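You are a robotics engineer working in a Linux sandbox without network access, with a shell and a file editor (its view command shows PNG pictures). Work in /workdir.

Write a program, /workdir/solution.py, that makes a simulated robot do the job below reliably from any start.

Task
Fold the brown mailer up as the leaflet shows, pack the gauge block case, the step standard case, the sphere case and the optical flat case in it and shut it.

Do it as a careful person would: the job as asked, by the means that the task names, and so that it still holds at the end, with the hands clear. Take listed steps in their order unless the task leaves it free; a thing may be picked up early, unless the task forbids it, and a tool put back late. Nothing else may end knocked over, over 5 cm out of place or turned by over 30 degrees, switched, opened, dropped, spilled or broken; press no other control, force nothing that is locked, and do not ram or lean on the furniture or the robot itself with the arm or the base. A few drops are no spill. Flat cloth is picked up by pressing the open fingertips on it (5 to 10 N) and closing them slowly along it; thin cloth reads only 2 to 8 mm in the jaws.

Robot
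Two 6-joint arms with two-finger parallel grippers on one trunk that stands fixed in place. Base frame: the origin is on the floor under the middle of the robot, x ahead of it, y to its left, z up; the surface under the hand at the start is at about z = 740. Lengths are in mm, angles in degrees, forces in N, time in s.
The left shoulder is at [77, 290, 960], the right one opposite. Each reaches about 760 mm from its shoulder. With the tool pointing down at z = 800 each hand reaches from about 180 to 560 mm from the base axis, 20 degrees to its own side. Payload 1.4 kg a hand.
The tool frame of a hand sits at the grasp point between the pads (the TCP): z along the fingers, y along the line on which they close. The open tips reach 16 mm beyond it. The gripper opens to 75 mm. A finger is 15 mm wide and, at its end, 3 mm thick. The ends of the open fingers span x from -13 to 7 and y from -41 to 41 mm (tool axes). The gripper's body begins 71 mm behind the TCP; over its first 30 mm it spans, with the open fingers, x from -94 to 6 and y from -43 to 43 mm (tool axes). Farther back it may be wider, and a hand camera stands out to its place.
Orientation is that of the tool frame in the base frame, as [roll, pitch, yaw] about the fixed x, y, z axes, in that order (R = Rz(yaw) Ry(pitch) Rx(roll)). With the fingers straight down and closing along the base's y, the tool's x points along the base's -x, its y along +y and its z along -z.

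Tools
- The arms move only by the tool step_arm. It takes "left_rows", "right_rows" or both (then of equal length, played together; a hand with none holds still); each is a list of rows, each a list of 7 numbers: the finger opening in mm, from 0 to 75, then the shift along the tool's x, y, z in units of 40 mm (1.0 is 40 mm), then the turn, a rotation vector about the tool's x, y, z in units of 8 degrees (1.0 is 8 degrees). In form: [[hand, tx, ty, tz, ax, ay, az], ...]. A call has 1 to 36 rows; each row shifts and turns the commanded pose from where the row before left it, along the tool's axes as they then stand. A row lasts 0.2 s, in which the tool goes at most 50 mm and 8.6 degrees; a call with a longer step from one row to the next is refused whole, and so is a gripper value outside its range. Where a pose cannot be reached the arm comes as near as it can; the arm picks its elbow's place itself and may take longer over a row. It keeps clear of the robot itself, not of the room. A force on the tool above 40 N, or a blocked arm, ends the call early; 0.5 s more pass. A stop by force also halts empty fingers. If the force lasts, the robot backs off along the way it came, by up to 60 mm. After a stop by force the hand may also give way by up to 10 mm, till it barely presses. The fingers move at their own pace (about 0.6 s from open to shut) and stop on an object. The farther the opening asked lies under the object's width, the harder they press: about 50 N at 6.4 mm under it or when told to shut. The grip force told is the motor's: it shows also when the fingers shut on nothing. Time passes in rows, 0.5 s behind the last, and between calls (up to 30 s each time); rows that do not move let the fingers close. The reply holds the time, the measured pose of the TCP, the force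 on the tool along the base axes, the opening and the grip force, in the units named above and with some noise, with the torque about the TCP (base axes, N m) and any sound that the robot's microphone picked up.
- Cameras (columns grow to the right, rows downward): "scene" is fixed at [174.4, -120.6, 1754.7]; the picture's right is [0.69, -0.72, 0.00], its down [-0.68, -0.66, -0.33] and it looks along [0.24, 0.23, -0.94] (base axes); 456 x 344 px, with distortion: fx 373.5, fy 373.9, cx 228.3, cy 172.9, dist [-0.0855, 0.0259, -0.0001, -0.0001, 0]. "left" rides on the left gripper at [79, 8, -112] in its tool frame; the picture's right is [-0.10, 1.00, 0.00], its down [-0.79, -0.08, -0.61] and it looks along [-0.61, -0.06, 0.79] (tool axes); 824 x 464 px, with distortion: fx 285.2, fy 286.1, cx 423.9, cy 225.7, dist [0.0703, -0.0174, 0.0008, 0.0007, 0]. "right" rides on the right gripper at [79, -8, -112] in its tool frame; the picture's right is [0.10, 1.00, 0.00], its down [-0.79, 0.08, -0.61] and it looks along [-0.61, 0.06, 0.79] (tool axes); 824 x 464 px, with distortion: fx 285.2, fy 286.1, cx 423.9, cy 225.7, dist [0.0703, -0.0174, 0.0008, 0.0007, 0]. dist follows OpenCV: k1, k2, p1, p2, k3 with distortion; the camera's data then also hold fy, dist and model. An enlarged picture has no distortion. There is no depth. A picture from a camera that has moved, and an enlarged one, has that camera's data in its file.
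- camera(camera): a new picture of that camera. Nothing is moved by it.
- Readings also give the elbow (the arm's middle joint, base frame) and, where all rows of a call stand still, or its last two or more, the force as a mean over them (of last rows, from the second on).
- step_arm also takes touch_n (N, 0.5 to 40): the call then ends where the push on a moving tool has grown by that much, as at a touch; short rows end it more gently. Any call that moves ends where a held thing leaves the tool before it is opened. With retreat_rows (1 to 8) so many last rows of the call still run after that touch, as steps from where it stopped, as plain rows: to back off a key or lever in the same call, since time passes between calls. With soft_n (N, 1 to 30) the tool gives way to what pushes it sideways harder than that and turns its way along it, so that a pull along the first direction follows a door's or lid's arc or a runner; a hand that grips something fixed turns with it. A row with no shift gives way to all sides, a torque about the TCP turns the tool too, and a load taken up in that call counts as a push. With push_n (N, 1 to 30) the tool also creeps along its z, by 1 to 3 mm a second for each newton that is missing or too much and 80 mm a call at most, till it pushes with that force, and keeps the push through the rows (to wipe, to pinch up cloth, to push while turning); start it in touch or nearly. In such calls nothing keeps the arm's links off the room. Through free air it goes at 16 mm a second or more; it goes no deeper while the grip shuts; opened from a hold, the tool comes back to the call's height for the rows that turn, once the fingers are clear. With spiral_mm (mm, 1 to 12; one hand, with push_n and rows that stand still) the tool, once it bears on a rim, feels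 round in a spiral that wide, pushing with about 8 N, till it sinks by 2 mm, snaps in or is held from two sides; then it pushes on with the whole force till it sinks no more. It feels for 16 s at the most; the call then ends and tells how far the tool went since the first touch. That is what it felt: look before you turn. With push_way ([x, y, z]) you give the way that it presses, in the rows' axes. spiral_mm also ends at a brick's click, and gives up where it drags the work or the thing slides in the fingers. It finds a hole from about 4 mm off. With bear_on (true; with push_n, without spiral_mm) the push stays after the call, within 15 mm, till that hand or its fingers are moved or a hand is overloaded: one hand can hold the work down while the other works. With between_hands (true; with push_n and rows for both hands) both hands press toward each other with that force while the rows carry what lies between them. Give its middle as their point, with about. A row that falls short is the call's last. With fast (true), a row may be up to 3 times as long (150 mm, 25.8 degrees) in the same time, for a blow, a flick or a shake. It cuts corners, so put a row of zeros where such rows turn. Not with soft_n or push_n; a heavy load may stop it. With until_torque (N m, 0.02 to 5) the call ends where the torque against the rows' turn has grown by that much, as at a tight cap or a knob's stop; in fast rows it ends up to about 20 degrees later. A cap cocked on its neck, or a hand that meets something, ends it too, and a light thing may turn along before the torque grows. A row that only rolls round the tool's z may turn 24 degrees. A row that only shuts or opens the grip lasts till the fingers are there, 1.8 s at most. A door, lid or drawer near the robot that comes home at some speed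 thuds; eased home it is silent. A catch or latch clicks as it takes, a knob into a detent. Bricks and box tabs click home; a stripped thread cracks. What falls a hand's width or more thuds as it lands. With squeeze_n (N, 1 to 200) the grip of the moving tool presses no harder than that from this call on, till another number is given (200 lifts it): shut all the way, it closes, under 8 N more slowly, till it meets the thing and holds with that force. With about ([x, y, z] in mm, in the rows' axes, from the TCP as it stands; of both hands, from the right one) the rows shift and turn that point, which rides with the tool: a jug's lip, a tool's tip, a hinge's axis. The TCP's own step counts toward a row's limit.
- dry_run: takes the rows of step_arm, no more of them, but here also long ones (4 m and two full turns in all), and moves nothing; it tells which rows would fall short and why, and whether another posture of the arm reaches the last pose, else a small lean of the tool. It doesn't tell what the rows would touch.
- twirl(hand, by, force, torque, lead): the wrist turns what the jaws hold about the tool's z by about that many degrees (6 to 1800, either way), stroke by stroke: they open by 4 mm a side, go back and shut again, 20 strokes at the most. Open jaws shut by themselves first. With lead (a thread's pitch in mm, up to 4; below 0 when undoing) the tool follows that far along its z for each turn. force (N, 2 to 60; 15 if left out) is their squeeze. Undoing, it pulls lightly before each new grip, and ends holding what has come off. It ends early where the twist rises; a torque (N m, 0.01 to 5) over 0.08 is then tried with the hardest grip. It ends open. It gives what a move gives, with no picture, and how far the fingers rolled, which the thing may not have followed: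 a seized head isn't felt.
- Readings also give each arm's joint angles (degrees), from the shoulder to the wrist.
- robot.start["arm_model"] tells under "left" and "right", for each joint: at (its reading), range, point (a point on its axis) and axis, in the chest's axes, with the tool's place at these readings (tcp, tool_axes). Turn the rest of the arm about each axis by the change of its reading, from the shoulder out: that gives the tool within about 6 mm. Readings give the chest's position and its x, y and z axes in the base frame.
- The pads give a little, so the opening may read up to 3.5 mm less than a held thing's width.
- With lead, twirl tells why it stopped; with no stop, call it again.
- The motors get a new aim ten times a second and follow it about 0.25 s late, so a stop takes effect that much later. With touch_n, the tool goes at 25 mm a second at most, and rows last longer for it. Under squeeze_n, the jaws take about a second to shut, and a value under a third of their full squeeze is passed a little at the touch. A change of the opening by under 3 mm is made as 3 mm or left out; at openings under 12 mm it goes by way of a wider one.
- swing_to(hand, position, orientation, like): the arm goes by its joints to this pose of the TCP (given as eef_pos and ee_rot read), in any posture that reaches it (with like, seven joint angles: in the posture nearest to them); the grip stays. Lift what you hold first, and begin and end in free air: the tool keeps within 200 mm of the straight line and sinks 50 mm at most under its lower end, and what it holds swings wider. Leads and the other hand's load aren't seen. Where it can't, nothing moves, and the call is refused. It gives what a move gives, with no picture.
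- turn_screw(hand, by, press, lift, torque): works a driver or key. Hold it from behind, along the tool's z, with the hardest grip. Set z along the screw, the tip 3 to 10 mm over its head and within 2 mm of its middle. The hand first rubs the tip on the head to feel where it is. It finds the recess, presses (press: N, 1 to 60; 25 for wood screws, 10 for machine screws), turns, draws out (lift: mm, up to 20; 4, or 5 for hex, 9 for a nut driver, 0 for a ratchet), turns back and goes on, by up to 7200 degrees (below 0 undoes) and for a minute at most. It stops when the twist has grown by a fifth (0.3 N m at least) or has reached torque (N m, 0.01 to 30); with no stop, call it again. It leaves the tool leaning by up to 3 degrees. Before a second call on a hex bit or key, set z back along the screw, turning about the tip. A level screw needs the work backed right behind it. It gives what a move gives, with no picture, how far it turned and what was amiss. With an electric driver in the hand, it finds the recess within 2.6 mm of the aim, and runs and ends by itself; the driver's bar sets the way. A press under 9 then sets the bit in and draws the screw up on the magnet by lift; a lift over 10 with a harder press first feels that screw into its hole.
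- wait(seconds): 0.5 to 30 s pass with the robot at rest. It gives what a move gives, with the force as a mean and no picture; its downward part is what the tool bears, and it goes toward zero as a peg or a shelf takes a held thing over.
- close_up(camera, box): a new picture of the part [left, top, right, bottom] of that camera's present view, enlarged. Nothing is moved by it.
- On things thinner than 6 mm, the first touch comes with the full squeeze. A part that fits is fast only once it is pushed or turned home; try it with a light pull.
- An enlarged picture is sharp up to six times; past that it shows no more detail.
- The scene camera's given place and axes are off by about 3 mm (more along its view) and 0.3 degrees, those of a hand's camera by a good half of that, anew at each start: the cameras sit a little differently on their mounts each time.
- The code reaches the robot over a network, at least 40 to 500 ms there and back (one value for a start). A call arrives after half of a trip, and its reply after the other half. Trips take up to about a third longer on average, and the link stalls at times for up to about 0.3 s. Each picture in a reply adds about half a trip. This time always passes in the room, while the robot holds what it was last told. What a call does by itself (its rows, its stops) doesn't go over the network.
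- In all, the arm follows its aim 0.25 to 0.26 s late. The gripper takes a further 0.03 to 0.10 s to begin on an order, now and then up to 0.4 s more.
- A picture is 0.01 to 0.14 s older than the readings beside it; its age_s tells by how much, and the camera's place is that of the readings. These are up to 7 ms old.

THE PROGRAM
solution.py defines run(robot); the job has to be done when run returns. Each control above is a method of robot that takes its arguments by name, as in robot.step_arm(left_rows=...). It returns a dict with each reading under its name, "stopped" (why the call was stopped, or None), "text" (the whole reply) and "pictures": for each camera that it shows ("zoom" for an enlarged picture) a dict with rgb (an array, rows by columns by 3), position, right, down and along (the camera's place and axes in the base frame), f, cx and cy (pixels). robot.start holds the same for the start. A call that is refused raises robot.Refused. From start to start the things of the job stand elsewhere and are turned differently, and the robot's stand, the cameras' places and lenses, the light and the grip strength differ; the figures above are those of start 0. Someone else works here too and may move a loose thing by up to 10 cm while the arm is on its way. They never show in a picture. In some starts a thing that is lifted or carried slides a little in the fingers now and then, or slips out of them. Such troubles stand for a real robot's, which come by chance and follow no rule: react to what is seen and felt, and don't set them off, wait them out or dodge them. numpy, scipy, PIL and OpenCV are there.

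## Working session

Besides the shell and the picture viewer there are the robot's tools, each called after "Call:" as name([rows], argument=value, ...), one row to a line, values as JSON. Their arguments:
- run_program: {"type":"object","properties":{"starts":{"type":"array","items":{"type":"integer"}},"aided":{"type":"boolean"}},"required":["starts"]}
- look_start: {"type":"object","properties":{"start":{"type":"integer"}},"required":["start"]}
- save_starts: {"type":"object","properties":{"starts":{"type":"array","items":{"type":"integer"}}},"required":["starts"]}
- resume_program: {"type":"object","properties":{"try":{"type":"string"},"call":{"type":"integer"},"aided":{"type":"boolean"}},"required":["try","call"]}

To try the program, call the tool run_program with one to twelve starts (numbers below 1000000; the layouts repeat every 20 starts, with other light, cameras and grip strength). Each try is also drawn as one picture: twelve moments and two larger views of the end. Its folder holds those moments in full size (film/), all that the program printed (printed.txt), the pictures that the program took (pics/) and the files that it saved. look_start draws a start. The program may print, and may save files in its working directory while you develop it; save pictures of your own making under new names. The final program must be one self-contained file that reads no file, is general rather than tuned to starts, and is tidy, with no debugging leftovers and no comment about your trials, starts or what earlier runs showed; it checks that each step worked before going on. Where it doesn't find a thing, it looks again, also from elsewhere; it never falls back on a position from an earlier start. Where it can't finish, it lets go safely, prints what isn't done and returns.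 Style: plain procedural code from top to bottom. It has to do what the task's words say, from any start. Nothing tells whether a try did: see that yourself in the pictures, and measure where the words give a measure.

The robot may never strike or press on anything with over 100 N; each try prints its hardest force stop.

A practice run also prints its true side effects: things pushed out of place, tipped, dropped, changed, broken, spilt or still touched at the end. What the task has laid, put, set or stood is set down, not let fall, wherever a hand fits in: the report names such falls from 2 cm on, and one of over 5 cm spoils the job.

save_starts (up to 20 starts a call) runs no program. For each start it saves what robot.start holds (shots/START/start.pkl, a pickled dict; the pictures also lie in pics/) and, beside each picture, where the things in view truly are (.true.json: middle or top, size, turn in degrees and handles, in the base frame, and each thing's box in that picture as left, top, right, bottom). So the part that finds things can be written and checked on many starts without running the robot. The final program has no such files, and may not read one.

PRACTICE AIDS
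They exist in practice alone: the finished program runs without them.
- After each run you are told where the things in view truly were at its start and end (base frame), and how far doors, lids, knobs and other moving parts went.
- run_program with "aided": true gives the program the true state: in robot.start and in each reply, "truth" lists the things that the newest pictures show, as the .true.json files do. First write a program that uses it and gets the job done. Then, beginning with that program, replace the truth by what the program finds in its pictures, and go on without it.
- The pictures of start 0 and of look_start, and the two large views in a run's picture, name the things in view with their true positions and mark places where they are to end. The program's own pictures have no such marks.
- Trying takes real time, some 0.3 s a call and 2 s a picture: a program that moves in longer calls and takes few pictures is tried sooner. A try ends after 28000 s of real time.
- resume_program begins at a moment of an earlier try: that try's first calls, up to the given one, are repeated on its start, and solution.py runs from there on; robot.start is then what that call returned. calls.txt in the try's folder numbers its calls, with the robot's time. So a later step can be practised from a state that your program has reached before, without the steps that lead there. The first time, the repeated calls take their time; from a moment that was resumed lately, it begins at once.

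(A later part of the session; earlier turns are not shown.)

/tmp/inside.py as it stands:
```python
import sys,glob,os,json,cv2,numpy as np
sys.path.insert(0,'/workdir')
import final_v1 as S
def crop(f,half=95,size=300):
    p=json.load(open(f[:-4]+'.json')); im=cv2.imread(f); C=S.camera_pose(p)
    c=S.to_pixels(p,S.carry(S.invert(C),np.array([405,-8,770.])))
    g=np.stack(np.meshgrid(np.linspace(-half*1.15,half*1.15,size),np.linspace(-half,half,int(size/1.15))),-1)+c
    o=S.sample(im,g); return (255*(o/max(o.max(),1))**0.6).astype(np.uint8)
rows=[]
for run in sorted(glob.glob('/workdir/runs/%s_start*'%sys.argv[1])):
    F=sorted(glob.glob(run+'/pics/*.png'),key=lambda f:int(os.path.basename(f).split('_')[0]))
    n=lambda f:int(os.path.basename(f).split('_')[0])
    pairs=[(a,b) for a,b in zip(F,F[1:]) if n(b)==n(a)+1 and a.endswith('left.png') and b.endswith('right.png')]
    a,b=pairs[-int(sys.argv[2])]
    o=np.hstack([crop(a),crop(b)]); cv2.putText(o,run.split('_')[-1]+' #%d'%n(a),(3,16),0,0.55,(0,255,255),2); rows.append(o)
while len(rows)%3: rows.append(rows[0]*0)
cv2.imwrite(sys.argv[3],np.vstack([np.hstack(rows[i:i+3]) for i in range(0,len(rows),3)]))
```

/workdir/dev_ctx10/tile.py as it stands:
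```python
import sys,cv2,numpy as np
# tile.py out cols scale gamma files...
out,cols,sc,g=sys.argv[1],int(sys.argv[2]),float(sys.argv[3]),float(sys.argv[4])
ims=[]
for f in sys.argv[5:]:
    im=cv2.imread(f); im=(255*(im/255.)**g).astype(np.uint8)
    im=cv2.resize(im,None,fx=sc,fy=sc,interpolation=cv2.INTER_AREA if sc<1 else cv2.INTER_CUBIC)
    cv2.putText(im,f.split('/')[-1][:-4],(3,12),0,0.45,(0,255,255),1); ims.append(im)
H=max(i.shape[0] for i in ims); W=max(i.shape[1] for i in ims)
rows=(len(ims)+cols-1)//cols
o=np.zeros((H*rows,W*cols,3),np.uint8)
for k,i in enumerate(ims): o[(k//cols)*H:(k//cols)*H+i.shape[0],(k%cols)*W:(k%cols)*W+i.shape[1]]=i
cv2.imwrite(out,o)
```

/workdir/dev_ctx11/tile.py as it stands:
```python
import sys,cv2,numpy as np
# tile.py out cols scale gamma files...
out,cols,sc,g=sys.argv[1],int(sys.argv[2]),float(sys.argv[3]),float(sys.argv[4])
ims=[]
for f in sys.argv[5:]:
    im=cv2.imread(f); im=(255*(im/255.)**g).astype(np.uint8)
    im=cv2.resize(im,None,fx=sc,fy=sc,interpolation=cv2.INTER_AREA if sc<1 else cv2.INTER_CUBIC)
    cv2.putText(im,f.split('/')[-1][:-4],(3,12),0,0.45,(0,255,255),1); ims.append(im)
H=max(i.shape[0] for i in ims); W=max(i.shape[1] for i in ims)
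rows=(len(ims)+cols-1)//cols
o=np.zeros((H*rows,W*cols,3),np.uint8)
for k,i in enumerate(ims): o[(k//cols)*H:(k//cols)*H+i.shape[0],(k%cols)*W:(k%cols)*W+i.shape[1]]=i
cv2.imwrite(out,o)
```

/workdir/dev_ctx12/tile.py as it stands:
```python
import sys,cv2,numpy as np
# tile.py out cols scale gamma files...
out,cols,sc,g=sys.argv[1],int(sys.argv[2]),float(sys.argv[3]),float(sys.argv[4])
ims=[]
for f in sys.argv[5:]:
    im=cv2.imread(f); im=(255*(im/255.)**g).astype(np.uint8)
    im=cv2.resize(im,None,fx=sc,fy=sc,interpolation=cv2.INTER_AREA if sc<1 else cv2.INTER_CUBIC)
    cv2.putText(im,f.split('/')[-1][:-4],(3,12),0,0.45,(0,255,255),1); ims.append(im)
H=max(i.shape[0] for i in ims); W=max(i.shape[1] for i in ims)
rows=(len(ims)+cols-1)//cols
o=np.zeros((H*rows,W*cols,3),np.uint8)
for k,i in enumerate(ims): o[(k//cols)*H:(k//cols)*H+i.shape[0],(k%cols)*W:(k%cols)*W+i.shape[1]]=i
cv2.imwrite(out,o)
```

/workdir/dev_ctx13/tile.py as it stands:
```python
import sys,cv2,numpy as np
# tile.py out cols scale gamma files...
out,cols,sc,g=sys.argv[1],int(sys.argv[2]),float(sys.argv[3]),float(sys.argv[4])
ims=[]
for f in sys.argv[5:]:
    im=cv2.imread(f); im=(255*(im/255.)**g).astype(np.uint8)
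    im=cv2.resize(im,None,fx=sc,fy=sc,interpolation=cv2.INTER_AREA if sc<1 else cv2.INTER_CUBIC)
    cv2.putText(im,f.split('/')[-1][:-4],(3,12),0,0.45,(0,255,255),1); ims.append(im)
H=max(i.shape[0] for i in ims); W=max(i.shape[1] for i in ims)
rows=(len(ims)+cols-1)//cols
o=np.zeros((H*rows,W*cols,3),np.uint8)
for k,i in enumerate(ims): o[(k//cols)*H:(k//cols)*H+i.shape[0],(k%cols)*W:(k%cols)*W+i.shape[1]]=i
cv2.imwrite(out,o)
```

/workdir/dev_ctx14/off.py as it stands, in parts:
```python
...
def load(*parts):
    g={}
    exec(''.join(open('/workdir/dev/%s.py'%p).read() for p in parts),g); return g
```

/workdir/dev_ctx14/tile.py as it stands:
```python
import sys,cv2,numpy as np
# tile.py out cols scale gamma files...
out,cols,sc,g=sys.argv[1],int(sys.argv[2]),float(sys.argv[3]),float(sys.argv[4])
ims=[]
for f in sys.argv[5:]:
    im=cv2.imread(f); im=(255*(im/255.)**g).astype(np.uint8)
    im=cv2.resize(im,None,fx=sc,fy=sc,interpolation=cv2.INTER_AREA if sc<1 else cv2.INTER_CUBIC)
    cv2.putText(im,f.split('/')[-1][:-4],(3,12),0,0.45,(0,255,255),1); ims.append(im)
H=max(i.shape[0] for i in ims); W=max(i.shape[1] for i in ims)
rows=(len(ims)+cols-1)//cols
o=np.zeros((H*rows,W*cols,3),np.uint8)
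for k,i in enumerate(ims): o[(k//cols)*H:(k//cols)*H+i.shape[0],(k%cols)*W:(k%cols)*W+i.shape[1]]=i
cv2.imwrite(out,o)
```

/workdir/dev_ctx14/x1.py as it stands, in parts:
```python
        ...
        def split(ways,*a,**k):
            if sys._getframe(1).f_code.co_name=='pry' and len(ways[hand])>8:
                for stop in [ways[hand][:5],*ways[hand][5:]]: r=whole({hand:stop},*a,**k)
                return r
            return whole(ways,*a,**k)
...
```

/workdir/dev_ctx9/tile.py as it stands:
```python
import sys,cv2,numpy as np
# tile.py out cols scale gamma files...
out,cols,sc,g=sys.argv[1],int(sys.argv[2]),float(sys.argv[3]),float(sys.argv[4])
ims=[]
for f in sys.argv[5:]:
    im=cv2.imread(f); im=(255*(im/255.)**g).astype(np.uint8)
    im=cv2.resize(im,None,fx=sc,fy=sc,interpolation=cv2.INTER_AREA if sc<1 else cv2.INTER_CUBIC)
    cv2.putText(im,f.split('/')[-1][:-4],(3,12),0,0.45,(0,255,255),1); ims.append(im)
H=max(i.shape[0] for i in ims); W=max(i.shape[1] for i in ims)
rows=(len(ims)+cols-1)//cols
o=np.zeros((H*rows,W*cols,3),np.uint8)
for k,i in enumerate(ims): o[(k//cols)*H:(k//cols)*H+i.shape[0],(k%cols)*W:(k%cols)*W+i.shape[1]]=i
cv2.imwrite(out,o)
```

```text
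truly, at the end (base frame, mm): brown mailer middle [408.0, -8.0, 741.0], turned -90.0 degrees; gauge block case middle [384.0, 23.0, 753.0], turned 90.0 degrees; brown mailer inside top [412.0, -8.0, 743.0], turned -90.0 degrees; step standard case middle [435.0, 19.0, 752.0], turned -90.0 degrees; sphere case middle [433.0, -43.0, 755.0], turned 91.0 degrees; optical flat case middle [388.0, -46.0, 752.0], turned 90.0 degrees; brown mailer right lid wing middle [443.0, -84.0, 853.0], turned to 92.1 degrees (shut 90.0, open 0.0); brown mailer left lid wing middle [443.0, 70.0, 853.0], turned to 86.9 degrees (shut 90.0, open 0.0); brown mailer right wall top middle [408.0, -94.0, 800.0], turned to 80.4 degrees (shut 90.0, open 0.0); brown mailer left wall top middle [407.0, 77.0, 800.0], turned to 82.1 degrees (shut 90.0, open 0.0); brown mailer right outer wall middle [408.0, -97.0, 771.0], turned to 89.6 degrees (shut 90.0, open 0.0); brown mailer right inner wall middle [408.0, -90.0, 772.0], turned to 98.8 degrees (shut 90.0, open 0.0); brown mailer left outer wall middle [407.0, 80.0, 771.0], turned to 89.6 degrees (shut 90.0, open 0.0); brown mailer tuck flap middle [467.0, -8.0, 930.0], turned to -0.3 degrees (shut 90.0, open 0.0); brown mailer left inner wall middle [407.0, 73.0, 772.0], turned to 97.1 degrees (shut 90.0, open 0.0); brown mailer right back ear middle [439.0, -93.0, 769.0], turned to 89.5 degrees (shut 90.0, open 0.0)
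truly, parts that move: brown mailer left front ear turns from 90 (shut) to 0 (open) degrees: -0 at the start, -10.1 to 147.8 on the way, 89.5 at the end; brown mailer left outer wall turns from 90 (shut) to 0 (open) degrees: -0 at the start, -0 to 90.4 on the way, 89.6 at the end; brown mailer left wall top turns from 90 (shut) to 0 (open) degrees: 0 at the start, -0.2 to 102.2 on the way, 82.1 at the end; brown mailer left inner wall turns from 90 (shut) to 0 (open) degrees: 0 at the start, -10.2 to 106.2 on the way, 97.1 at the end; brown mailer front wall turns from 90 (shut) to 0 (open) degrees: 0 at the start, 0 to 138.6 on the way, 89.6 at the end; brown mailer left back ear turns from 90 (shut) to 0 (open) degrees: 0 at the start, -9.9 to 143.5 on the way, 89.5 at the end; brown mailer back wall turns from 90 (shut) to 0 (open) degrees: -0 at the start, -0.1 to 139.1 on the way, 89.3 at the end; brown mailer right inner wall turns from 90 (shut) to 0 (open) degrees: 0 at the start, -8.8 to 110.4 on the way, 98.8 at the end
Stopped: the tuck flap does not stay folded. Not done: the tuck flap, shutting the lid

start 116: the program ran to its end; ended at 1525 s after 804 calls; force stops 0; side effects: none; picture: runs/091_start116/film.png
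truly, at the start (base frame, mm): brown mailer middle [432.0, 112.0, 741.0], turned -112.0 degrees; gauge block case middle [475.0, 403.0, 750.0], turned 82.0 degrees; brown mailer inside top [436.0, 110.0, 743.0], turned -112.0 degrees; step standard case middle [320.0, 354.0, 749.0], turned 74.0 degrees; sphere case middle [535.0, -164.0, 752.0], turned 118.0 degrees; optical flat case middle [372.0, -219.0, 749.0], turned -36.0 degrees; brown mailer right front ear middle [316.0, 42.0, 741.0], turned to -0.0 degrees (shut 90.0, open 0.0); brown mailer right inner wall middle [364.0, -57.0, 741.0], turned to 0.0 degrees (shut 90.0, open 0.0); brown mailer right wall top middle [376.0, -27.0, 741.0], turned to 0.0 degrees (shut 90.0, open 0.0); brown mailer right outer wall middle [388.0, 3.0, 741.0], turned to -0.0 degrees (shut 90.0, open 0.0); brown mailer left front ear middle [397.0, 243.0, 741.0], turned to -0.0 degrees (shut 90.0, open 0.0); brown mailer front wall middle [355.0, 143.0, 741.0], turned to 0.0 degrees (shut 90.0, open 0.0); brown mailer right back ear middle [467.0, -20.0, 741.0], turned to 0.0 degrees (shut 90.0, open 0.0); brown mailer left outer wall middle [476.0, 221.0, 741.0], turned to -0.0 degrees (shut 90.0, open 0.0); brown mailer left wall top middle [488.0, 251.0, 741.0], turned to 0.0 degrees (shut 90.0, open 0.0); brown mailer left inner wall middle [500.0, 280.0, 741.0], turned to 0.0 degrees (shut 90.0, open 0.0)
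truly, at the end (base frame, mm): brown mailer right wall top middle [410.0, -98.0, 800.0], turned to 81.7 degrees (shut 90.0, open 0.0); brown mailer left wall top middle [412.0, 72.0, 800.0], turned to 86.5 degrees (shut 90.0, open 0.0); brown mailer right outer wall middle [410.0, -102.0, 771.0], turned to 89.6 degrees (shut 90.0, open 0.0); brown mailer left outer wall middle [413.0, 75.0, 771.0], turned to 89.5 degrees (shut 90.0, open 0.0); brown mailer right lid wing middle [411.0, -89.0, 776.0], turned to 92.4 degrees (shut 90.0, open 0.0); brown mailer right inner wall middle [410.0, -94.0, 772.0], turned to 97.5 degrees (shut 90.0, open 0.0); brown mailer left lid wing middle [413.0, 63.0, 776.0], turned to 91.5 degrees (shut 90.0, open 0.0); brown mailer left inner wall middle [412.0, 68.0, 771.0], turned to 92.8 degrees (shut 90.0, open 0.0); brown mailer lid middle [412.0, -13.0, 797.0], turned to 91.2 degrees (shut 90.0, open 0.0); blue lens middle [365.0, -420.0, 750.0], turned -90.0 degrees; brown mailer front wall middle [357.0, -12.0, 770.0], turned to 89.3 degrees (shut 90.0, open 0.0); brown mailer tuck flap middle [360.0, -12.0, 770.0], turned to 88.3 degrees (shut 90.0, open 0.0); red stop ring middle [445.0, -420.0, 750.0], turned -90.0 degrees; brown mailer back wall middle [465.0, -14.0, 771.0], turned to 91.2 degrees (shut 90.0, open 0.0); probe hood middle [535.0, -420.0, 772.0], turned -90.0 degrees; leaflet middle [796.0, 60.0, 873.0], turned -90.0 degrees
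truly, parts that move: brown mailer right front ear turns from 90 (shut) to 0 (open) degrees: -0 at the start, -7.4 to 149.5 on the way, 89.5 at the end; brown mailer right inner wall turns from 90 (shut) to 0 (open) degrees: 0 at the start, -10.2 to 111.9 on the way, 97.5 at the end; brown mailer right wall top turns from 90 (shut) to 0 (open) degrees: 0 at the start, -0.2 to 105 on the way, 81.7 at the end; brown mailer right outer wall turns from 90 (shut) to 0 (open) degrees: -0 at the start, -0.1 to 91.2 on the way, 89.6 at the end; brown mailer left front ear turns from 90 (shut) to 0 (open) degrees: -0 at the start, -9.7 to 152.6 on the way, 89.5 at the end; brown mailer front wall turns from 90 (shut) to 0 (open) degrees: 0 at the start, 0 to 138.4 on the way, 89.3 at the end; brown mailer right back ear turns from 90 (shut) to 0 (open) degrees: 0 at the start, -1.1 to 147.2 on the way, 89.5 at the end; brown mailer left outer wall turns from 90 (shut) to 0 (open) degrees: -0 at the start, -0.1 to 90.4 on the way, 89.5 at the end
The mailer is folded, packed and shut.

start 117: the program ran to its end; ended at 1390 s after 759 calls; force stops 0; side effects: none; picture: runs/091_start117/film.png
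truly, at the start (base frame, mm): brown mailer middle [342.0, 90.0, 741.0], turned -83.0 degrees; gauge block case middle [590.0, 280.0, 750.0], turned -38.0 degrees; brown mailer inside top [346.0, 90.0, 743.0], turned -83.0 degrees; step standard case middle [491.0, 400.0, 749.0], turned -18.0 degrees; sphere case middle [268.0, -329.0, 752.0], turned -117.0 degrees; optical flat case middle [379.0, -175.0, 749.0], turned 3.0 degrees; brown mailer right wall top middle [362.0, -59.0, 741.0], turned to 0.0 degrees (shut 90.0, open 0.0); brown mailer right inner wall middle [366.0, -90.0, 741.0], turned to 0.0 degrees (shut 90.0, open 0.0); brown mailer right outer wall middle [358.0, -27.0, 741.0], turned to -0.0 degrees (shut 90.0, open 0.0); brown mailer right front ear middle [276.0, -29.0, 741.0], turned to -0.0 degrees (shut 90.0, open 0.0); brown mailer right back ear middle [437.0, -7.0, 741.0], turned to 0.0 degrees (shut 90.0, open 0.0); brown mailer left outer wall middle [327.0, 206.0, 741.0], turned to -0.0 degrees (shut 90.0, open 0.0); brown mailer left front ear middle [247.0, 187.0, 741.0], turned to -0.0 degrees (shut 90.0, open 0.0); brown mailer left wall top middle [323.0, 238.0, 741.0], turned to 0.0 degrees (shut 90.0, open 0.0); brown mailer front wall middle [260.0, 79.0, 741.0], turned to 0.0 degrees (shut 90.0, open 0.0); brown mailer left inner wall middle [319.0, 270.0, 741.0], turned to 0.0 degrees (shut 90.0, open 0.0)
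truly, at the end (base frame, mm): brown mailer left wall top middle [406.0, 67.0, 800.0], turned to 81.2 degrees (shut 90.0, open 0.0); brown mailer right wall top middle [407.0, -104.0, 800.0], turned to 80.0 degrees (shut 90.0, open 0.0); brown mailer left outer wall middle [406.0, 70.0, 771.0], turned to 89.6 degrees (shut 90.0, open 0.0); brown mailer right outer wall middle [407.0, -107.0, 771.0], turned to 89.6 degrees (shut 90.0, open 0.0); brown mailer left lid wing middle [407.0, 58.0, 776.0], turned to 91.2 degrees (shut 90.0, open 0.0); brown mailer left inner wall middle [406.0, 63.0, 772.0], turned to 98.0 degrees (shut 90.0, open 0.0); brown mailer right lid wing middle [408.0, -96.0, 776.0], turned to 89.0 degrees (shut 90.0, open 0.0); brown mailer right inner wall middle [407.0, -100.0, 772.0], turned to 99.2 degrees (shut 90.0, open 0.0); brown mailer lid middle [407.0, -18.0, 797.0], turned to 91.4 degrees (shut 90.0, open 0.0); red stop ring middle [395.0, -420.0, 750.0], turned -90.0 degrees; probe hood middle [485.0, -420.0, 772.0], turned -90.0 degrees; brown mailer front wall middle [352.0, -19.0, 770.0], turned to 89.2 degrees (shut 90.0, open 0.0); brown mailer tuck flap middle [355.0, -19.0, 769.0], turned to 88.2 degrees (shut 90.0, open 0.0); blue lens middle [315.0, -420.0, 750.0], turned -90.0 degrees; brown mailer back wall middle [460.0, -18.0, 771.0], turned to 91.2 degrees (shut 90.0, open 0.0); scratched gold lens middle [295.0, -500.0, 750.0], turned -90.0 degrees
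truly, parts that move: brown mailer right wall top turns from 90 (shut) to 0 (open) degrees: 0 at the start, -0.2 to 100 on the way, 80 at the end; brown mailer right inner wall turns from 90 (shut) to 0 (open) degrees: 0 at the start, -2.7 to 111.2 on the way, 99.2 at the end; brown mailer right outer wall turns from 90 (shut) to 0 (open) degrees: -0 at the start, -0.1 to 91.3 on the way, 89.6 at the end; brown mailer right front ear turns from 90 (shut) to 0 (open) degrees: -0 at the start, -8.7 to 148.7 on the way, 89.5 at the end; brown mailer right back ear turns from 90 (shut) to 0 (open) degrees: 0 at the start, -1.1 to 145.5 on the way, 89.5 at the end; brown mailer left outer wall turns from 90 (shut) to 0 (open) degrees: -0 at the start, -0 to 90.4 on the way, 89.6 at the end; brown mailer left front ear turns from 90 (shut) to 0 (open) degrees: -0 at the start, -10.2 to 150.1 on the way, 89.5 at the end; brown mailer left wall top turns from 90 (shut) to 0 (open) degrees: 0 at the start, -0.2 to 99.8 on the way, 81.2 at the end
The mailer is folded, packed and shut.

start 123: the program ran to its end; ended at 1693 s after 797 calls; force stops 0; side effects: none; picture: runs/091_start123/film.png
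truly, at the start (base frame, mm): brown mailer middle [445.0, 115.0, 741.0], turned -96.0 degrees; gauge block case middle [659.0, 395.0, 750.0], turned -16.0 degrees; brown mailer inside top [449.0, 115.0, 743.0], turned -96.0 degrees; step standard case middle [413.0, 425.0, 749.0], turned -99.0 degrees; sphere case middle [526.0, -109.0, 752.0], turned -178.0 degrees; optical flat case middle [415.0, -254.0, 749.0], turned -116.0 degrees; brown mailer right front ear middle [353.0, 16.0, 741.0], turned to -0.0 degrees (shut 90.0, open 0.0); brown mailer right inner wall middle [426.0, -66.0, 741.0], turned to 0.0 degrees (shut 90.0, open 0.0); brown mailer right wall top middle [429.0, -34.0, 741.0], turned to 0.0 degrees (shut 90.0, open 0.0); brown mailer right outer wall middle [433.0, -2.0, 741.0], turned to -0.0 degrees (shut 90.0, open 0.0); brown mailer left front ear middle [376.0, 232.0, 741.0], turned to -0.0 degrees (shut 90.0, open 0.0); brown mailer right back ear middle [515.0, -2.0, 741.0], turned to 0.0 degrees (shut 90.0, open 0.0); brown mailer front wall middle [363.0, 124.0, 741.0], turned to 0.0 degrees (shut 90.0, open 0.0); brown mailer left outer wall middle [458.0, 232.0, 741.0], turned to -0.0 degrees (shut 90.0, open 0.0); brown mailer left wall top middle [461.0, 264.0, 741.0], turned to 0.0 degrees (shut 90.0, open 0.0); brown mailer left inner wall middle [465.0, 296.0, 741.0], turned to 0.0 degrees (shut 90.0, open 0.0)
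truly, at the end (base frame, mm): brown mailer middle [412.0, -5.0, 741.0], turned -88.0 degrees; brown mailer left wall top middle [410.0, 80.0, 800.0], turned to 88.5 degrees (shut 90.0, open 0.0); brown mailer right wall top middle [415.0, -90.0, 800.0], turned to 80.9 degrees (shut 90.0, open 0.0); brown mailer left outer wall middle [409.0, 83.0, 771.0], turned to 89.5 degrees (shut 90.0, open 0.0); brown mailer left lid wing middle [411.0, 71.0, 776.0], turned to 93.4 degrees (shut 90.0, open 0.0); brown mailer left inner wall middle [410.0, 77.0, 771.0], turned to 91.1 degrees (shut 90.0, open 0.0); brown mailer right outer wall middle [415.0, -93.0, 771.0], turned to 89.6 degrees (shut 90.0, open 0.0); brown mailer right inner wall middle [415.0, -86.0, 772.0], turned to 98.3 degrees (shut 90.0, open 0.0); brown mailer right lid wing middle [416.0, -81.0, 776.0], turned to 92.3 degrees (shut 90.0, open 0.0); blue lens middle [415.0, -370.0, 750.0], turned -90.0 degrees; brown mailer lid middle [413.0, -5.0, 797.0], turned to 91.5 degrees (shut 90.0, open 0.0); red stop ring middle [495.0, -370.0, 750.0], turned -90.0 degrees; brown mailer front wall middle [358.0, -7.0, 770.0], turned to 89.4 degrees (shut 90.0, open 0.0); brown mailer tuck flap middle [361.0, -7.0, 769.0], turned to 88.1 degrees (shut 90.0, open 0.0); brown mailer back wall middle [466.0, -3.0, 771.0], turned to 91.0 degrees (shut 90.0, open 0.0); probe hood middle [585.0, -370.0, 772.0], turned -90.0 degrees
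truly, parts that move: brown mailer right front ear turns from 90 (shut) to 0 (open) degrees: -0 at the start, -6.8 to 149.5 on the way, 89.5 at the end; brown mailer right inner wall turns from 90 (shut) to 0 (open) degrees: 0 at the start, -5 to 110.7 on the way, 98.3 at the end; brown mailer right wall top turns from 90 (shut) to 0 (open) degrees: 0 at the start, -0.2 to 104.5 on the way, 80.9 at the end; brown mailer right outer wall turns from 90 (shut) to 0 (open) degrees: -0 at the start, -0.1 to 90.7 on the way, 89.6 at the end; brown mailer left front ear turns from 90 (shut) to 0 (open) degrees: -0 at the start, -9.7 to 149.3 on the way, 89.5 at the end; brown mailer right back ear turns from 90 (shut) to 0 (open) degrees: 0 at the start, -1.1 to 148.5 on the way, 89.5 at the end; brown mailer front wall turns from 90 (shut) to 0 (open) degrees: 0 at the start, 0 to 138.2 on the way, 89.4 at the end; brown mailer left outer wall turns from 90 (shut) to 0 (open) degrees: -0 at the start, -0 to 90.4 on the way, 89.5 at the end
The mailer is folded, packed and shut.

start 131: the program ran to its end; ended at 1634 s after 853 calls; force stops 1, the hardest at 40 N; side effects: none; picture: runs/091_start131/film.png
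truly, at the start (base frame, mm): brown mailer middle [325.0, 11.0, 741.0], turned -111.0 degrees; gauge block case middle [376.0, 284.0, 750.0], turned 68.0 degrees; brown mailer inside top [329.0, 9.0, 743.0], turned -111.0 degrees; step standard case middle [340.0, 383.0, 749.0], turned -162.0 degrees; sphere case middle [507.0, -243.0, 752.0], turned 152.0 degrees; optical flat case middle [337.0, -289.0, 749.0], turned -121.0 degrees; brown mailer right outer wall middle [284.0, -99.0, 741.0], turned to -0.0 degrees (shut 90.0, open 0.0); brown mailer right back ear middle [363.0, -120.0, 741.0], turned to 0.0 degrees (shut 90.0, open 0.0); brown mailer right wall top middle [272.0, -130.0, 741.0], turned to 0.0 degrees (shut 90.0, open 0.0); brown mailer left inner wall middle [390.0, 180.0, 741.0], turned to 0.0 degrees (shut 90.0, open 0.0); brown mailer left wall top middle [378.0, 151.0, 741.0], turned to 0.0 degrees (shut 90.0, open 0.0); brown mailer left front ear middle [287.0, 141.0, 741.0], turned to -0.0 degrees (shut 90.0, open 0.0); brown mailer right inner wall middle [261.0, -159.0, 741.0], turned to 0.0 degrees (shut 90.0, open 0.0); brown mailer left outer wall middle [367.0, 120.0, 741.0], turned to -0.0 degrees (shut 90.0, open 0.0); brown mailer back wall middle [403.0, -19.0, 741.0], turned to -0.0 degrees (shut 90.0, open 0.0); brown mailer right front ear middle [211.0, -62.0, 741.0], turned to -0.0 degrees (shut 90.0, open 0.0)
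truly, at the end (base frame, mm): brown mailer right wall top middle [416.0, -103.0, 800.0], turned to 88.5 degrees (shut 90.0, open 0.0); brown mailer left wall top middle [423.0, 67.0, 800.0], turned to 90.3 degrees (shut 90.0, open 0.0); brown mailer right outer wall middle [416.0, -107.0, 771.0], turned to 89.6 degrees (shut 90.0, open 0.0); brown mailer right lid wing middle [417.0, -94.0, 776.0], turned to 93.3 degrees (shut 90.0, open 0.0); brown mailer right inner wall middle [416.0, -100.0, 771.0], turned to 91.6 degrees (shut 90.0, open 0.0); brown mailer left outer wall middle [423.0, 70.0, 771.0], turned to 89.5 degrees (shut 90.0, open 0.0); brown mailer left lid wing middle [423.0, 57.0, 776.0], turned to 93.5 degrees (shut 90.0, open 0.0); brown mailer left inner wall middle [423.0, 63.0, 771.0], turned to 89.0 degrees (shut 90.0, open 0.0); brown mailer lid middle [420.0, -18.0, 797.0], turned to 91.3 degrees (shut 90.0, open 0.0); brown mailer front wall middle [365.0, -16.0, 770.0], turned to 89.2 degrees (shut 90.0, open 0.0); brown mailer tuck flap middle [368.0, -16.0, 769.0], turned to 88.2 degrees (shut 90.0, open 0.0); brown mailer back wall middle [473.0, -20.0, 771.0], turned to 91.2 degrees (shut 90.0, open 0.0); probe hood middle [485.0, -470.0, 772.0], turned -90.0 degrees; red stop ring middle [395.0, -470.0, 750.0], turned -90.0 degrees; leaflet middle [743.0, 5.0, 873.0], turned -90.0 degrees
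truly, parts that move: brown mailer right outer wall turns from 90 (shut) to 0 (open) degrees: -0 at the start, -0 to 92.2 on the way, 89.6 at the end; brown mailer right back ear turns from 90 (shut) to 0 (open) degrees: 0 at the start, -1.1 to 149.9 on the way, 89.5 at the end; brown mailer right wall top turns from 90 (shut) to 0 (open) degrees: 0 at the start, -0.2 to 103.1 on the way, 88.5 at the end; brown mailer left inner wall turns from 90 (shut) to 0 (open) degrees: 0 at the start, -6.4 to 105.4 on the way, 89 at the end; brown mailer left wall top turns from 90 (shut) to 0 (open) degrees: 0 at the start, -0.3 to 102.9 on the way, 90.3 at the end; brown mailer left front ear turns from 90 (shut) to 0 (open) degrees: -0 at the start, -8.6 to 148.6 on the way, 89.5 at the end; brown mailer right inner wall turns from 90 (shut) to 0 (open) degrees: 0 at the start, -8.1 to 111.8 on the way, 91.6 at the end; brown mailer left outer wall turns from 90 (shut) to 0 (open) degrees: -0 at the start, -0 to 90.4 on the way, 89.5 at the end
The mailer is folded, packed and shut.

start 134: the program ran to its end; ended at 1735 s after 833 calls; force stops 0; side effects: none; picture: runs/091_start134/film.png
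truly, at the start (base frame, mm): brown mailer middle [460.0, 93.0, 741.0], turned -114.0 degrees; gauge block case middle [487.0, 339.0, 750.0], turned -145.0 degrees; brown mailer inside top [464.0, 91.0, 743.0], turned -114.0 degrees; step standard case middle [396.0, 322.0, 749.0], turned 56.0 degrees; sphere case middle [484.0, -133.0, 752.0], turned -13.0 degrees; optical flat case middle [408.0, -203.0, 749.0], turned -7.0 degrees; brown mailer right inner wall middle [385.0, -73.0, 741.0], turned to 0.0 degrees (shut 90.0, open 0.0); brown mailer right wall top middle [398.0, -44.0, 741.0], turned to 0.0 degrees (shut 90.0, open 0.0); brown mailer front wall middle [385.0, 127.0, 741.0], turned to 0.0 degrees (shut 90.0, open 0.0); brown mailer left front ear middle [430.0, 225.0, 741.0], turned to -0.0 degrees (shut 90.0, open 0.0); brown mailer right outer wall middle [412.0, -14.0, 741.0], turned to -0.0 degrees (shut 90.0, open 0.0); brown mailer right front ear middle [341.0, 27.0, 741.0], turned to -0.0 degrees (shut 90.0, open 0.0); brown mailer right back ear middle [490.0, -40.0, 741.0], turned to 0.0 degrees (shut 90.0, open 0.0); brown mailer left outer wall middle [508.0, 200.0, 741.0], turned to -0.0 degrees (shut 90.0, open 0.0); brown mailer left wall top middle [522.0, 229.0, 741.0], turned to 0.0 degrees (shut 90.0, open 0.0); brown mailer left inner wall middle [535.0, 258.0, 741.0], turned to 0.0 degrees (shut 90.0, open 0.0)
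truly, at the end (base frame, mm): brown mailer left wall top middle [388.0, 79.0, 800.0], turned to 86.8 degrees (shut 90.0, open 0.0); brown mailer right wall top middle [387.0, -91.0, 799.0], turned to 90.9 degrees (shut 90.0, open 0.0); brown mailer left outer wall middle [388.0, 82.0, 771.0], turned to 89.5 degrees (shut 90.0, open 0.0); brown mailer right outer wall middle [387.0, -95.0, 771.0], turned to 89.5 degrees (shut 90.0, open 0.0); brown mailer left lid wing middle [388.0, 71.0, 776.0], turned to 90.1 degrees (shut 90.0, open 0.0); brown mailer left inner wall middle [388.0, 75.0, 771.0], turned to 92.5 degrees (shut 90.0, open 0.0); brown mailer right lid wing middle [388.0, -81.0, 776.0], turned to 96.2 degrees (shut 90.0, open 0.0); brown mailer right inner wall middle [387.0, -87.0, 771.0], turned to 88.4 degrees (shut 90.0, open 0.0); brown mailer lid middle [388.0, -6.0, 797.0], turned to 91.1 degrees (shut 90.0, open 0.0); blue lens middle [415.0, -420.0, 750.0], turned -90.0 degrees; brown mailer tuck flap middle [336.0, -6.0, 770.0], turned to 88.5 degrees (shut 90.0, open 0.0); brown mailer front wall middle [333.0, -6.0, 770.0], turned to 89.1 degrees (shut 90.0, open 0.0); brown mailer back wall middle [441.0, -6.0, 771.0], turned to 91.3 degrees (shut 90.0, open 0.0); red stop ring middle [495.0, -420.0, 750.0], turned -90.0 degrees; probe hood middle [585.0, -420.0, 772.0], turned -90.0 degrees; scratched gold lens middle [395.0, -500.0, 750.0], turned -90.0 degrees
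truly, parts that move: brown mailer right inner wall turns from 90 (shut) to 0 (open) degrees: 0 at the start, -3.3 to 112.1 on the way, 88.4 at the end; brown mailer right wall top turns from 90 (shut) to 0 (open) degrees: 0 at the start, -0.3 to 103.5 on the way, 90.9 at the end; brown mailer front wall turns from 90 (shut) to 0 (open) degrees: 0 at the start, 0 to 138.6 on the way, 89.1 at the end; brown mailer left front ear turns from 90 (shut) to 0 (open) degrees: -0 at the start, -9.8 to 143.9 on the way, 89.5 at the end; brown mailer right outer wall turns from 90 (shut) to 0 (open) degrees: -0 at the start, -0 to 90.9 on the way, 89.5 at the end; brown mailer right front ear turns from 90 (shut) to 0 (open) degrees: -0 at the start, -8 to 155 on the way, 89.5 at the end; brown mailer right back ear turns from 90 (shut) to 0 (open) degrees: 0 at the start, -1.1 to 152.5 on the way, 89.5 at the end; brown mailer left outer wall turns from 90 (shut) to 0 (open) degrees: -0 at the start, -0.1 to 90.4 on the way, 89.5 at the end
The mailer is folded, packed and shut.

start 137: the program ran to its end; ended at 1587 s after 831 calls; force stops 1, the hardest at 40 N; side effects: none; picture: runs/091_start137/film.png
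truly, at the start (base frame, mm): brown mailer middle [342.0, 90.0, 741.0], turned -83.0 degrees; gauge block case middle [590.0, 280.0, 750.0], turned -38.0 degrees; brown mailer inside top [346.0, 90.0, 743.0], turned -83.0 degrees; step standard case middle [491.0, 400.0, 749.0], turned -18.0 degrees; sphere case middle [268.0, -329.0, 752.0], turned -117.0 degrees; optical flat case middle [379.0, -175.0, 749.0], turned 3.0 degrees; brown mailer right front ear middle [276.0, -28.0, 741.0], turned to -0.0 degrees (shut 90.0, open 0.0); brown mailer right outer wall middle [358.0, -27.0, 741.0], turned to -0.0 degrees (shut 90.0, open 0.0); brown mailer right wall top middle [362.0, -59.0, 741.0], turned to 0.0 degrees (shut 90.0, open 0.0); brown mailer right inner wall middle [366.0, -90.0, 741.0], turned to 0.0 degrees (shut 90.0, open 0.0); brown mailer front wall middle [260.0, 79.0, 741.0], turned to 0.0 degrees (shut 90.0, open 0.0); brown mailer right back ear middle [437.0, -7.0, 741.0], turned to 0.0 degrees (shut 90.0, open 0.0); brown mailer left wall top middle [323.0, 238.0, 741.0], turned to 0.0 degrees (shut 90.0, open 0.0); brown mailer left inner wall middle [319.0, 270.0, 741.0], turned to 0.0 degrees (shut 90.0, open 0.0); brown mailer left outer wall middle [327.0, 206.0, 741.0], turned to -0.0 degrees (shut 90.0, open 0.0); brown mailer left front ear middle [247.0, 187.0, 741.0], turned to -0.0 degrees (shut 90.0, open 0.0)
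truly, at the end (base frame, mm): brown mailer left wall top middle [407.0, 71.0, 800.0], turned to 83.0 degrees (shut 90.0, open 0.0); brown mailer right wall top middle [401.0, -100.0, 800.0], turned to 80.4 degrees (shut 90.0, open 0.0); brown mailer left outer wall middle [407.0, 74.0, 771.0], turned to 89.6 degrees (shut 90.0, open 0.0); brown mailer left lid wing middle [407.0, 63.0, 776.0], turned to 90.1 degrees (shut 90.0, open 0.0); brown mailer left inner wall middle [406.0, 67.0, 772.0], turned to 96.2 degrees (shut 90.0, open 0.0); brown mailer right outer wall middle [401.0, -103.0, 771.0], turned to 89.6 degrees (shut 90.0, open 0.0); brown mailer right lid wing middle [402.0, -92.0, 776.0], turned to 89.0 degrees (shut 90.0, open 0.0); brown mailer right inner wall middle [402.0, -96.0, 772.0], turned to 98.8 degrees (shut 90.0, open 0.0); brown mailer lid middle [404.0, -14.0, 797.0], turned to 91.3 degrees (shut 90.0, open 0.0); brown mailer front wall middle [350.0, -13.0, 770.0], turned to 89.2 degrees (shut 90.0, open 0.0); brown mailer tuck flap middle [353.0, -13.0, 769.0], turned to 88.3 degrees (shut 90.0, open 0.0); red stop ring middle [395.0, -420.0, 750.0], turned -90.0 degrees; probe hood middle [485.0, -420.0, 772.0], turned -90.0 degrees; blue lens middle [315.0, -420.0, 750.0], turned -90.0 degrees; brown mailer back wall middle [457.0, -16.0, 771.0], turned to 91.3 degrees (shut 90.0, open 0.0); scratched gold lens middle [295.0, -500.0, 750.0], turned -90.0 degrees
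truly, parts that move: brown mailer right front ear turns from 90 (shut) to 0 (open) degrees: -0 at the start, -6.7 to 148 on the way, 89.5 at the end; brown mailer right outer wall turns from 90 (shut) to 0 (open) degrees: -0 at the start, -0.1 to 91.4 on the way, 89.6 at the end; brown mailer right wall top turns from 90 (shut) to 0 (open) degrees: 0 at the start, -0.2 to 98.6 on the way, 80.4 at the end; brown mailer right inner wall turns from 90 (shut) to 0 (open) degrees: 0 at the start, -8.8 to 111.9 on the way, 98.8 at the end; brown mailer front wall turns from 90 (shut) to 0 (open) degrees: 0 at the start, 0 to 138.2 on the way, 89.2 at the end; brown mailer right back ear turns from 90 (shut) to 0 (open) degrees: 0 at the start, -1.1 to 143.6 on the way, 89.5 at the end; brown mailer left wall top turns from 90 (shut) to 0 (open) degrees: 0 at the start, -0.2 to 107.8 on the way, 83 at the end; brown mailer left inner wall turns from 90 (shut) to 0 (open) degrees: 0 at the start, -8.7 to 108.1 on the way, 96.2 at the end
The mailer is folded, packed and shut.
```

```bash
cd /workdir && sed -n '655,750p' runs/091_start115/calls.txt | awk '{printf "%s:%s:%s ", $1,$2,$4}' ; echo; ls runs/091_start115/pics | grep png | sort -n | tail -32 | tr '\n' ' '; python3 /tmp/inside.py 091 3 pics/in.png; python3 /tmp/inside.py 091 1 pics/end.png
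```

```text
655:1178.9:camera 656:1179.1:camera 657:1182.5:step_arm 658:1183.5:step_arm 659:1184.7:step_arm 660:1189.5:step_arm 661:1191.0:step_arm 662:1192.0:step_arm 663:1193.0:step_arm 664:1194.2:step_arm 665:1195.4:step_arm 666:1196.7:step_arm 667:1197.9:step_arm 668:1199.1:step_arm 669:1200.1:step_arm 670:1201.1:step_arm 671:1202.1:step_arm 672:1203.1:step_arm 673:1204.1:step_arm 674:1214.7:wait 675:1216.5:step_arm 676:1217.8:step_arm 677:1219.0:step_arm 678:1220.2:step_arm 679:1221.2:step_arm 680:1222.8:step_arm 681:1226.2:step_arm 682:1227.6:step_arm 683:1227.7:camera 684:1227.9:camera 685:1231.4:step_arm 686:1231.5:camera 687:1232.4:step_arm 688:1233.2:step_arm 689:1234.0:step_arm 690:1234.8:step_arm 691:1236.4:step_arm 692:1237.2:step_arm 693:1238.4:step_arm 694:1239.4:step_arm 695:1240.8:step_arm 696:1242.8:step_arm 697:1245.0:step_arm 698:1246.4:step_arm 699:1246.5:camera 700:1246.6:camera 701:1250.3:step_arm 702:1250.3:camera 703:1251.3:step_arm 704:1252.9:step_arm 705:1253.7:step_arm 706:1254.9:step_arm 707:1255.9:step_arm 708:1257.3:step_arm 709:1259.4:step_arm 710:1261.5:step_arm 711:1263.1:step_arm 712:1263.2:camera 713:1263.4:camera 714:1267.0:step_arm 715:1267.1:camera 716:1268.0:step_arm 717:1268.8:step_arm 718:1270.4:step_arm 719:1271.2:step_arm 720:1272.4:step_arm 721:1273.9:step_arm 722:1275.6:step_arm 723:1277.7:step_arm 724:1279.1:step_arm 725:1279.2:camera 726:1279.3:camera 727:1282.6:step_arm 728:1282.7:camera 729:1283.7:step_arm 730:1284.5:step_arm 731:1286.1:step_arm 732:1286.9:step_arm 733:1288.6:step_arm 734:1289.8:step_arm 735:1291.0:step_arm 736:1292.7:step_arm 737:1294.8:step_arm 738:1295.6:swing_to 739:1296.4:swing_to 740:1297.6:step_arm 741:1297.7:camera 742:1297.8:camera 743:1299.8:step_arm 744:1300.8:step_arm 745:1302.0:step_arm 746:1303.0:step_arm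 
633_left.png 634_right.png 636_right.png 648_left.png 649_right.png 651_left.png 652_right.png 654_left.png 655_right.png 657_left.png 658_right.png 660_right.png 668_left.png 671_right.png 685_left.png 686_right.png 713_left.png 714_right.png 741_left.png 742_right.png 744_left.png 758_left.png 759_right.png 761_left.png 771_left.png 772_right.png 774_left.png 784_left.png 785_right.png 787_left.png 800_left.png 801_right.png 
```

```bash
cd /workdir && R=runs/091_start115/pics; ls runs/091_start116/pics | grep png | sort -n | tail -8 | tr '\n' ' '; G=$(ls runs/091_start116/pics | grep png | sort -n | tail -6 | head -1); python3 dev/tile.py pics/t.png 2 0.9 0.7 $R/744_left.png $R/761_left.png $R/787_left.png runs/091_start116/pics/$G; for n in 744 761 774 787; do python3 -c "
import json;p=json.load(open('$R/${n}_left.json'));print(p['position'],p['along'])"; done; ls runs/091_start115/film; grep -h -A8 "hold_rim" runs/089_start55/log.txt | head -24 | cut -c1-150
```

```text
787_left.png 812_left.png 813_right.png 815_right.png 854_left.png 855_right.png 864_left.png 865_right.png [264.3, 122.0, 888.7] [0.9045, -0.2833, -0.3186]
[261.7, 123.2, 887.4] [0.8998, -0.2872, -0.3284]
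[260.9, 123.2, 886.1] [0.8998, -0.2853, -0.3299]
[261.5, 123.9, 886.5] [0.9021, -0.2807, -0.3277]
00_0s.png
01_35s.png
02_96s.png
03_138s.png
04_194s.png
05_315s.png
06_435s.png
07_664s.png
08_778s.png
09_909s.png
10_1119s.png
11_1303s.png
#659 hold_rim l(-17,80,75) e(3,-4,3) F(1,1,-1) o0.0 g42 
#660 GLANCE (-0.9,0.7,0.2) True
#661 hold_rim l(-19,82,71) e(2,-3,3) F(-0,-0,-0) o0.0 g42 
#664 hold_rim l(-24,86,57) e(-3,2,-4) F(-1,0,-1) o0.0 g42 
#665 <genexpr> l(-23,87,57) e(-2,2,-4) F(-1,0,-3) o0.0 g42 
#666 <genexpr> l(-76,118,12) e(-55,34,-49) F(2,-0,1) o0.0 g42 
#667 withdraw grip r 40.0 
#668 withdraw r(-36,-220,265) e(0,-2,0) F(2,0,2) o40.0 g0 
#669 lift l(-21,86,160) e(0,2,-2) F(-0,0,1) o0.0 g43 
#670 survey l(-33,219,205) e(1,2,0) F(1,-1,0) o0.0 g42 r(-29,-217,207) e(2,-2,2) F(0,1,-0) o40.0 g0 
#671 survey l(-33,219,205) e(1,2,1) F(0,-1,0) o0.0 g42 r(-29,-217,207) e(2,-2,2) F(-1,-0,0) o0.0 g43 
#673 FIT (418.0,8.0,0.3) true(411,7,0) dis 0.000 lid=-6~1 tuck=1~1[-0] Rwin=97~1[93] Lwin=93~1[89] back=93~0 front=90~0 0.8s
#674 hold_rim l(-18,84,72) e(2,0,0) F(-0,-0,0) o0.0 g43 
#675 GLANCE (-1.4,-0.7,0.2) True
#676 hold_rim l(-21,84,67) e(1,1,-1) F(-1,0,1) o0.0 g42 
#680 hold_rim l(-25,86,57) e(-3,2,-4) F(1,-1,-2) o0.0 g42 
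#681 <genexpr> l(-25,85,57) e(-4,1,-4) F(-1,-0,-3) o0.0 g42 
#682 <genexpr> l(-27,84,56) e(-5,1,-5) F(-1,-1,-11) o0.0 g42 
#683 crease_tuck r(-38,-198,132) e(2,2,2) F(2,-0,0) o49.6 g0 
#684 crease_tuck r(66,3,198) e(4,-1,-1) F(-2,-1,-0) o49.6 g0 
#685 crease_tuck grip r 1.9 lid=-4 tuck=3
#686 crease_tuck r(39,1,168) e(2,1,-1) F(1,2,-3) o1.9 g55 sp(438,-23,15,-178) tuck=85
#687 crease_tuck r(39,0,168) e(3,0,2) F(1,1,-5) o13.4 g2 lid=-3
#688 crease_tuck r(40,-0,167) e(4,-0,6) F(1,1,-5) o20.8 g2 
```

View /workdir/pics/t.png

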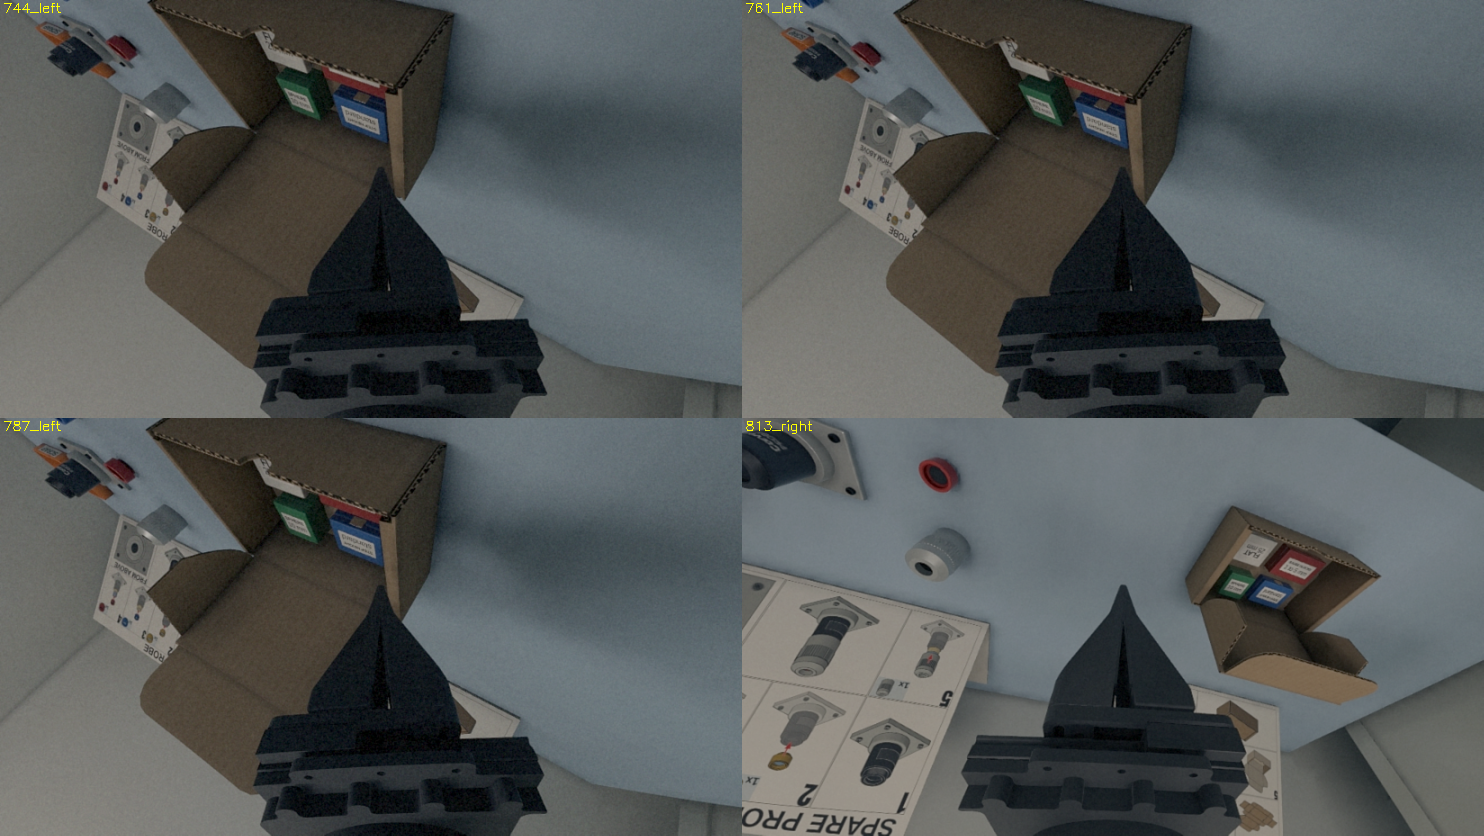

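```bash
cd /workdir && cat > /tmp/rim.py <<'E'
import glob,re
out=[]
for f in sorted(glob.glob('runs/08[2789]_start*/log.txt')):
    L=open(f).read().split('\n')
    for i,l in enumerate(L):
        if 'GLANCE' in l and 'hold_rim' in L[i-1]:
            seq=[]
            for m in L[i+1:i+8]:
                if 'hold_rim' in m or '<genexpr>' in m:
                    g=re.search(r'([lr])\(([-\d,]+)\) e\(([-\d,]+)\)',m); seq.append((g.group(1),eval(g.group(2)),eval(g.group(3))))
                elif 'STOPPED' not in m and 'HEARD' not in m: break
            if len(seq)<2: out.append((f,'short',l)); continue
            s=1 if seq[0][0]=='l' else -1
            e=[(x[2][0],s*x[2][1],x[2][2]) for x in seq]
            bad=sum(v*v for v in e[-1])>=81
            out.append((f[5:16],seq[0][0],'BAD' if bad else 'ok',l.split()[2],e[1:]))
import collections
print(collections.Counter((o[1],o[2]) for o in out if o[1]!='short'), sum(o[1]=='short' for o in out))
for o in out:
    if o[1]=='short' or o[2]=='BAD': print(*o)
import numpy as np
for h in 'lr':
    A=np.array([o[4][0] for o in out if o[1]==h and o[2]=='ok']); B=np.array([o[4][-1] for o in out if o[1]==h and o[2]=='ok'])
    print(h,'first',A.mean(0),A.std(0),'last',B.mean(0),B.std(0)); print(collections.Counter(A[:,1]),collections.Counter(A[:,2]),collections.Counter(B[:,1]),collections.Counter(B[:,2]))
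E
python3 /tmp/rim.py
```

```text
Counter({('r', 'ok'): 56, ('l', 'ok'): 53, ('l', 'BAD'): 1}) 0
089_start55 l BAD (-0.9,0.7,0.2) [(-3, 2, -4), (-2, 2, -4), (-55, 34, -49)]
l first [0.26415094 0.09433962 0.1509434 ] [1.30530042 1.06866432 1.45882127] last [0.0754717  0.05660377 0.        ] [1.66935822 1.45906528 1.67106338]
Counter({np.int64(0): 22, np.int64(-1): 13, np.int64(1): 12, np.int64(2): 3, np.int64(-2): 2, np.int64(4): 1}) Counter({np.int64(1): 17, np.int64(0): 17, np.int64(-1): 9, np.int64(2): 4, np.int64(3): 2, np.int64(-3): 1, np.int64(-2): 1, np.int64(-5): 1, np.int64(-4): 1}) Counter({np.int64(0): 17, np.int64(1): 11, np.int64(-1): 10, np.int64(-2): 7, np.int64(2): 3, np.int64(3): 3, np.int64(4): 1, np.int64(-3): 1}) Counter({np.int64(1): 16, np.int64(0): 12, np.int64(-1): 11, np.int64(2): 8, np.int64(-2): 3, np.int64(-4): 1, np.int64(-6): 1, np.int64(-5): 1})
r first [ 0.39285714 -0.01785714  0.30357143] [1.01204481 0.95414643 0.79999203] last [ 0.25       -0.125      -0.16071429] [1.18397032 1.2109987  1.08194246]
Counter({np.int64(0): 27, np.int64(-1): 14, np.int64(1): 11, np.int64(-2): 2, np.int64(3): 2}) Counter({np.int64(0): 24, np.int64(1): 22, np.int64(-1): 7, np.int64(2): 2, np.int64(-2): 1}) Counter({np.int64(0): 19, np.int64(-1): 14, np.int64(1): 11, np.int64(-2): 6, np.int64(2): 4, np.int64(-3): 1, np.int64(3): 1}) Counter({np.int64(0): 18, np.int64(-1): 15, np.int64(1): 15, np.int64(-2): 5, np.int64(2): 2, np.int64(-3): 1})
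```

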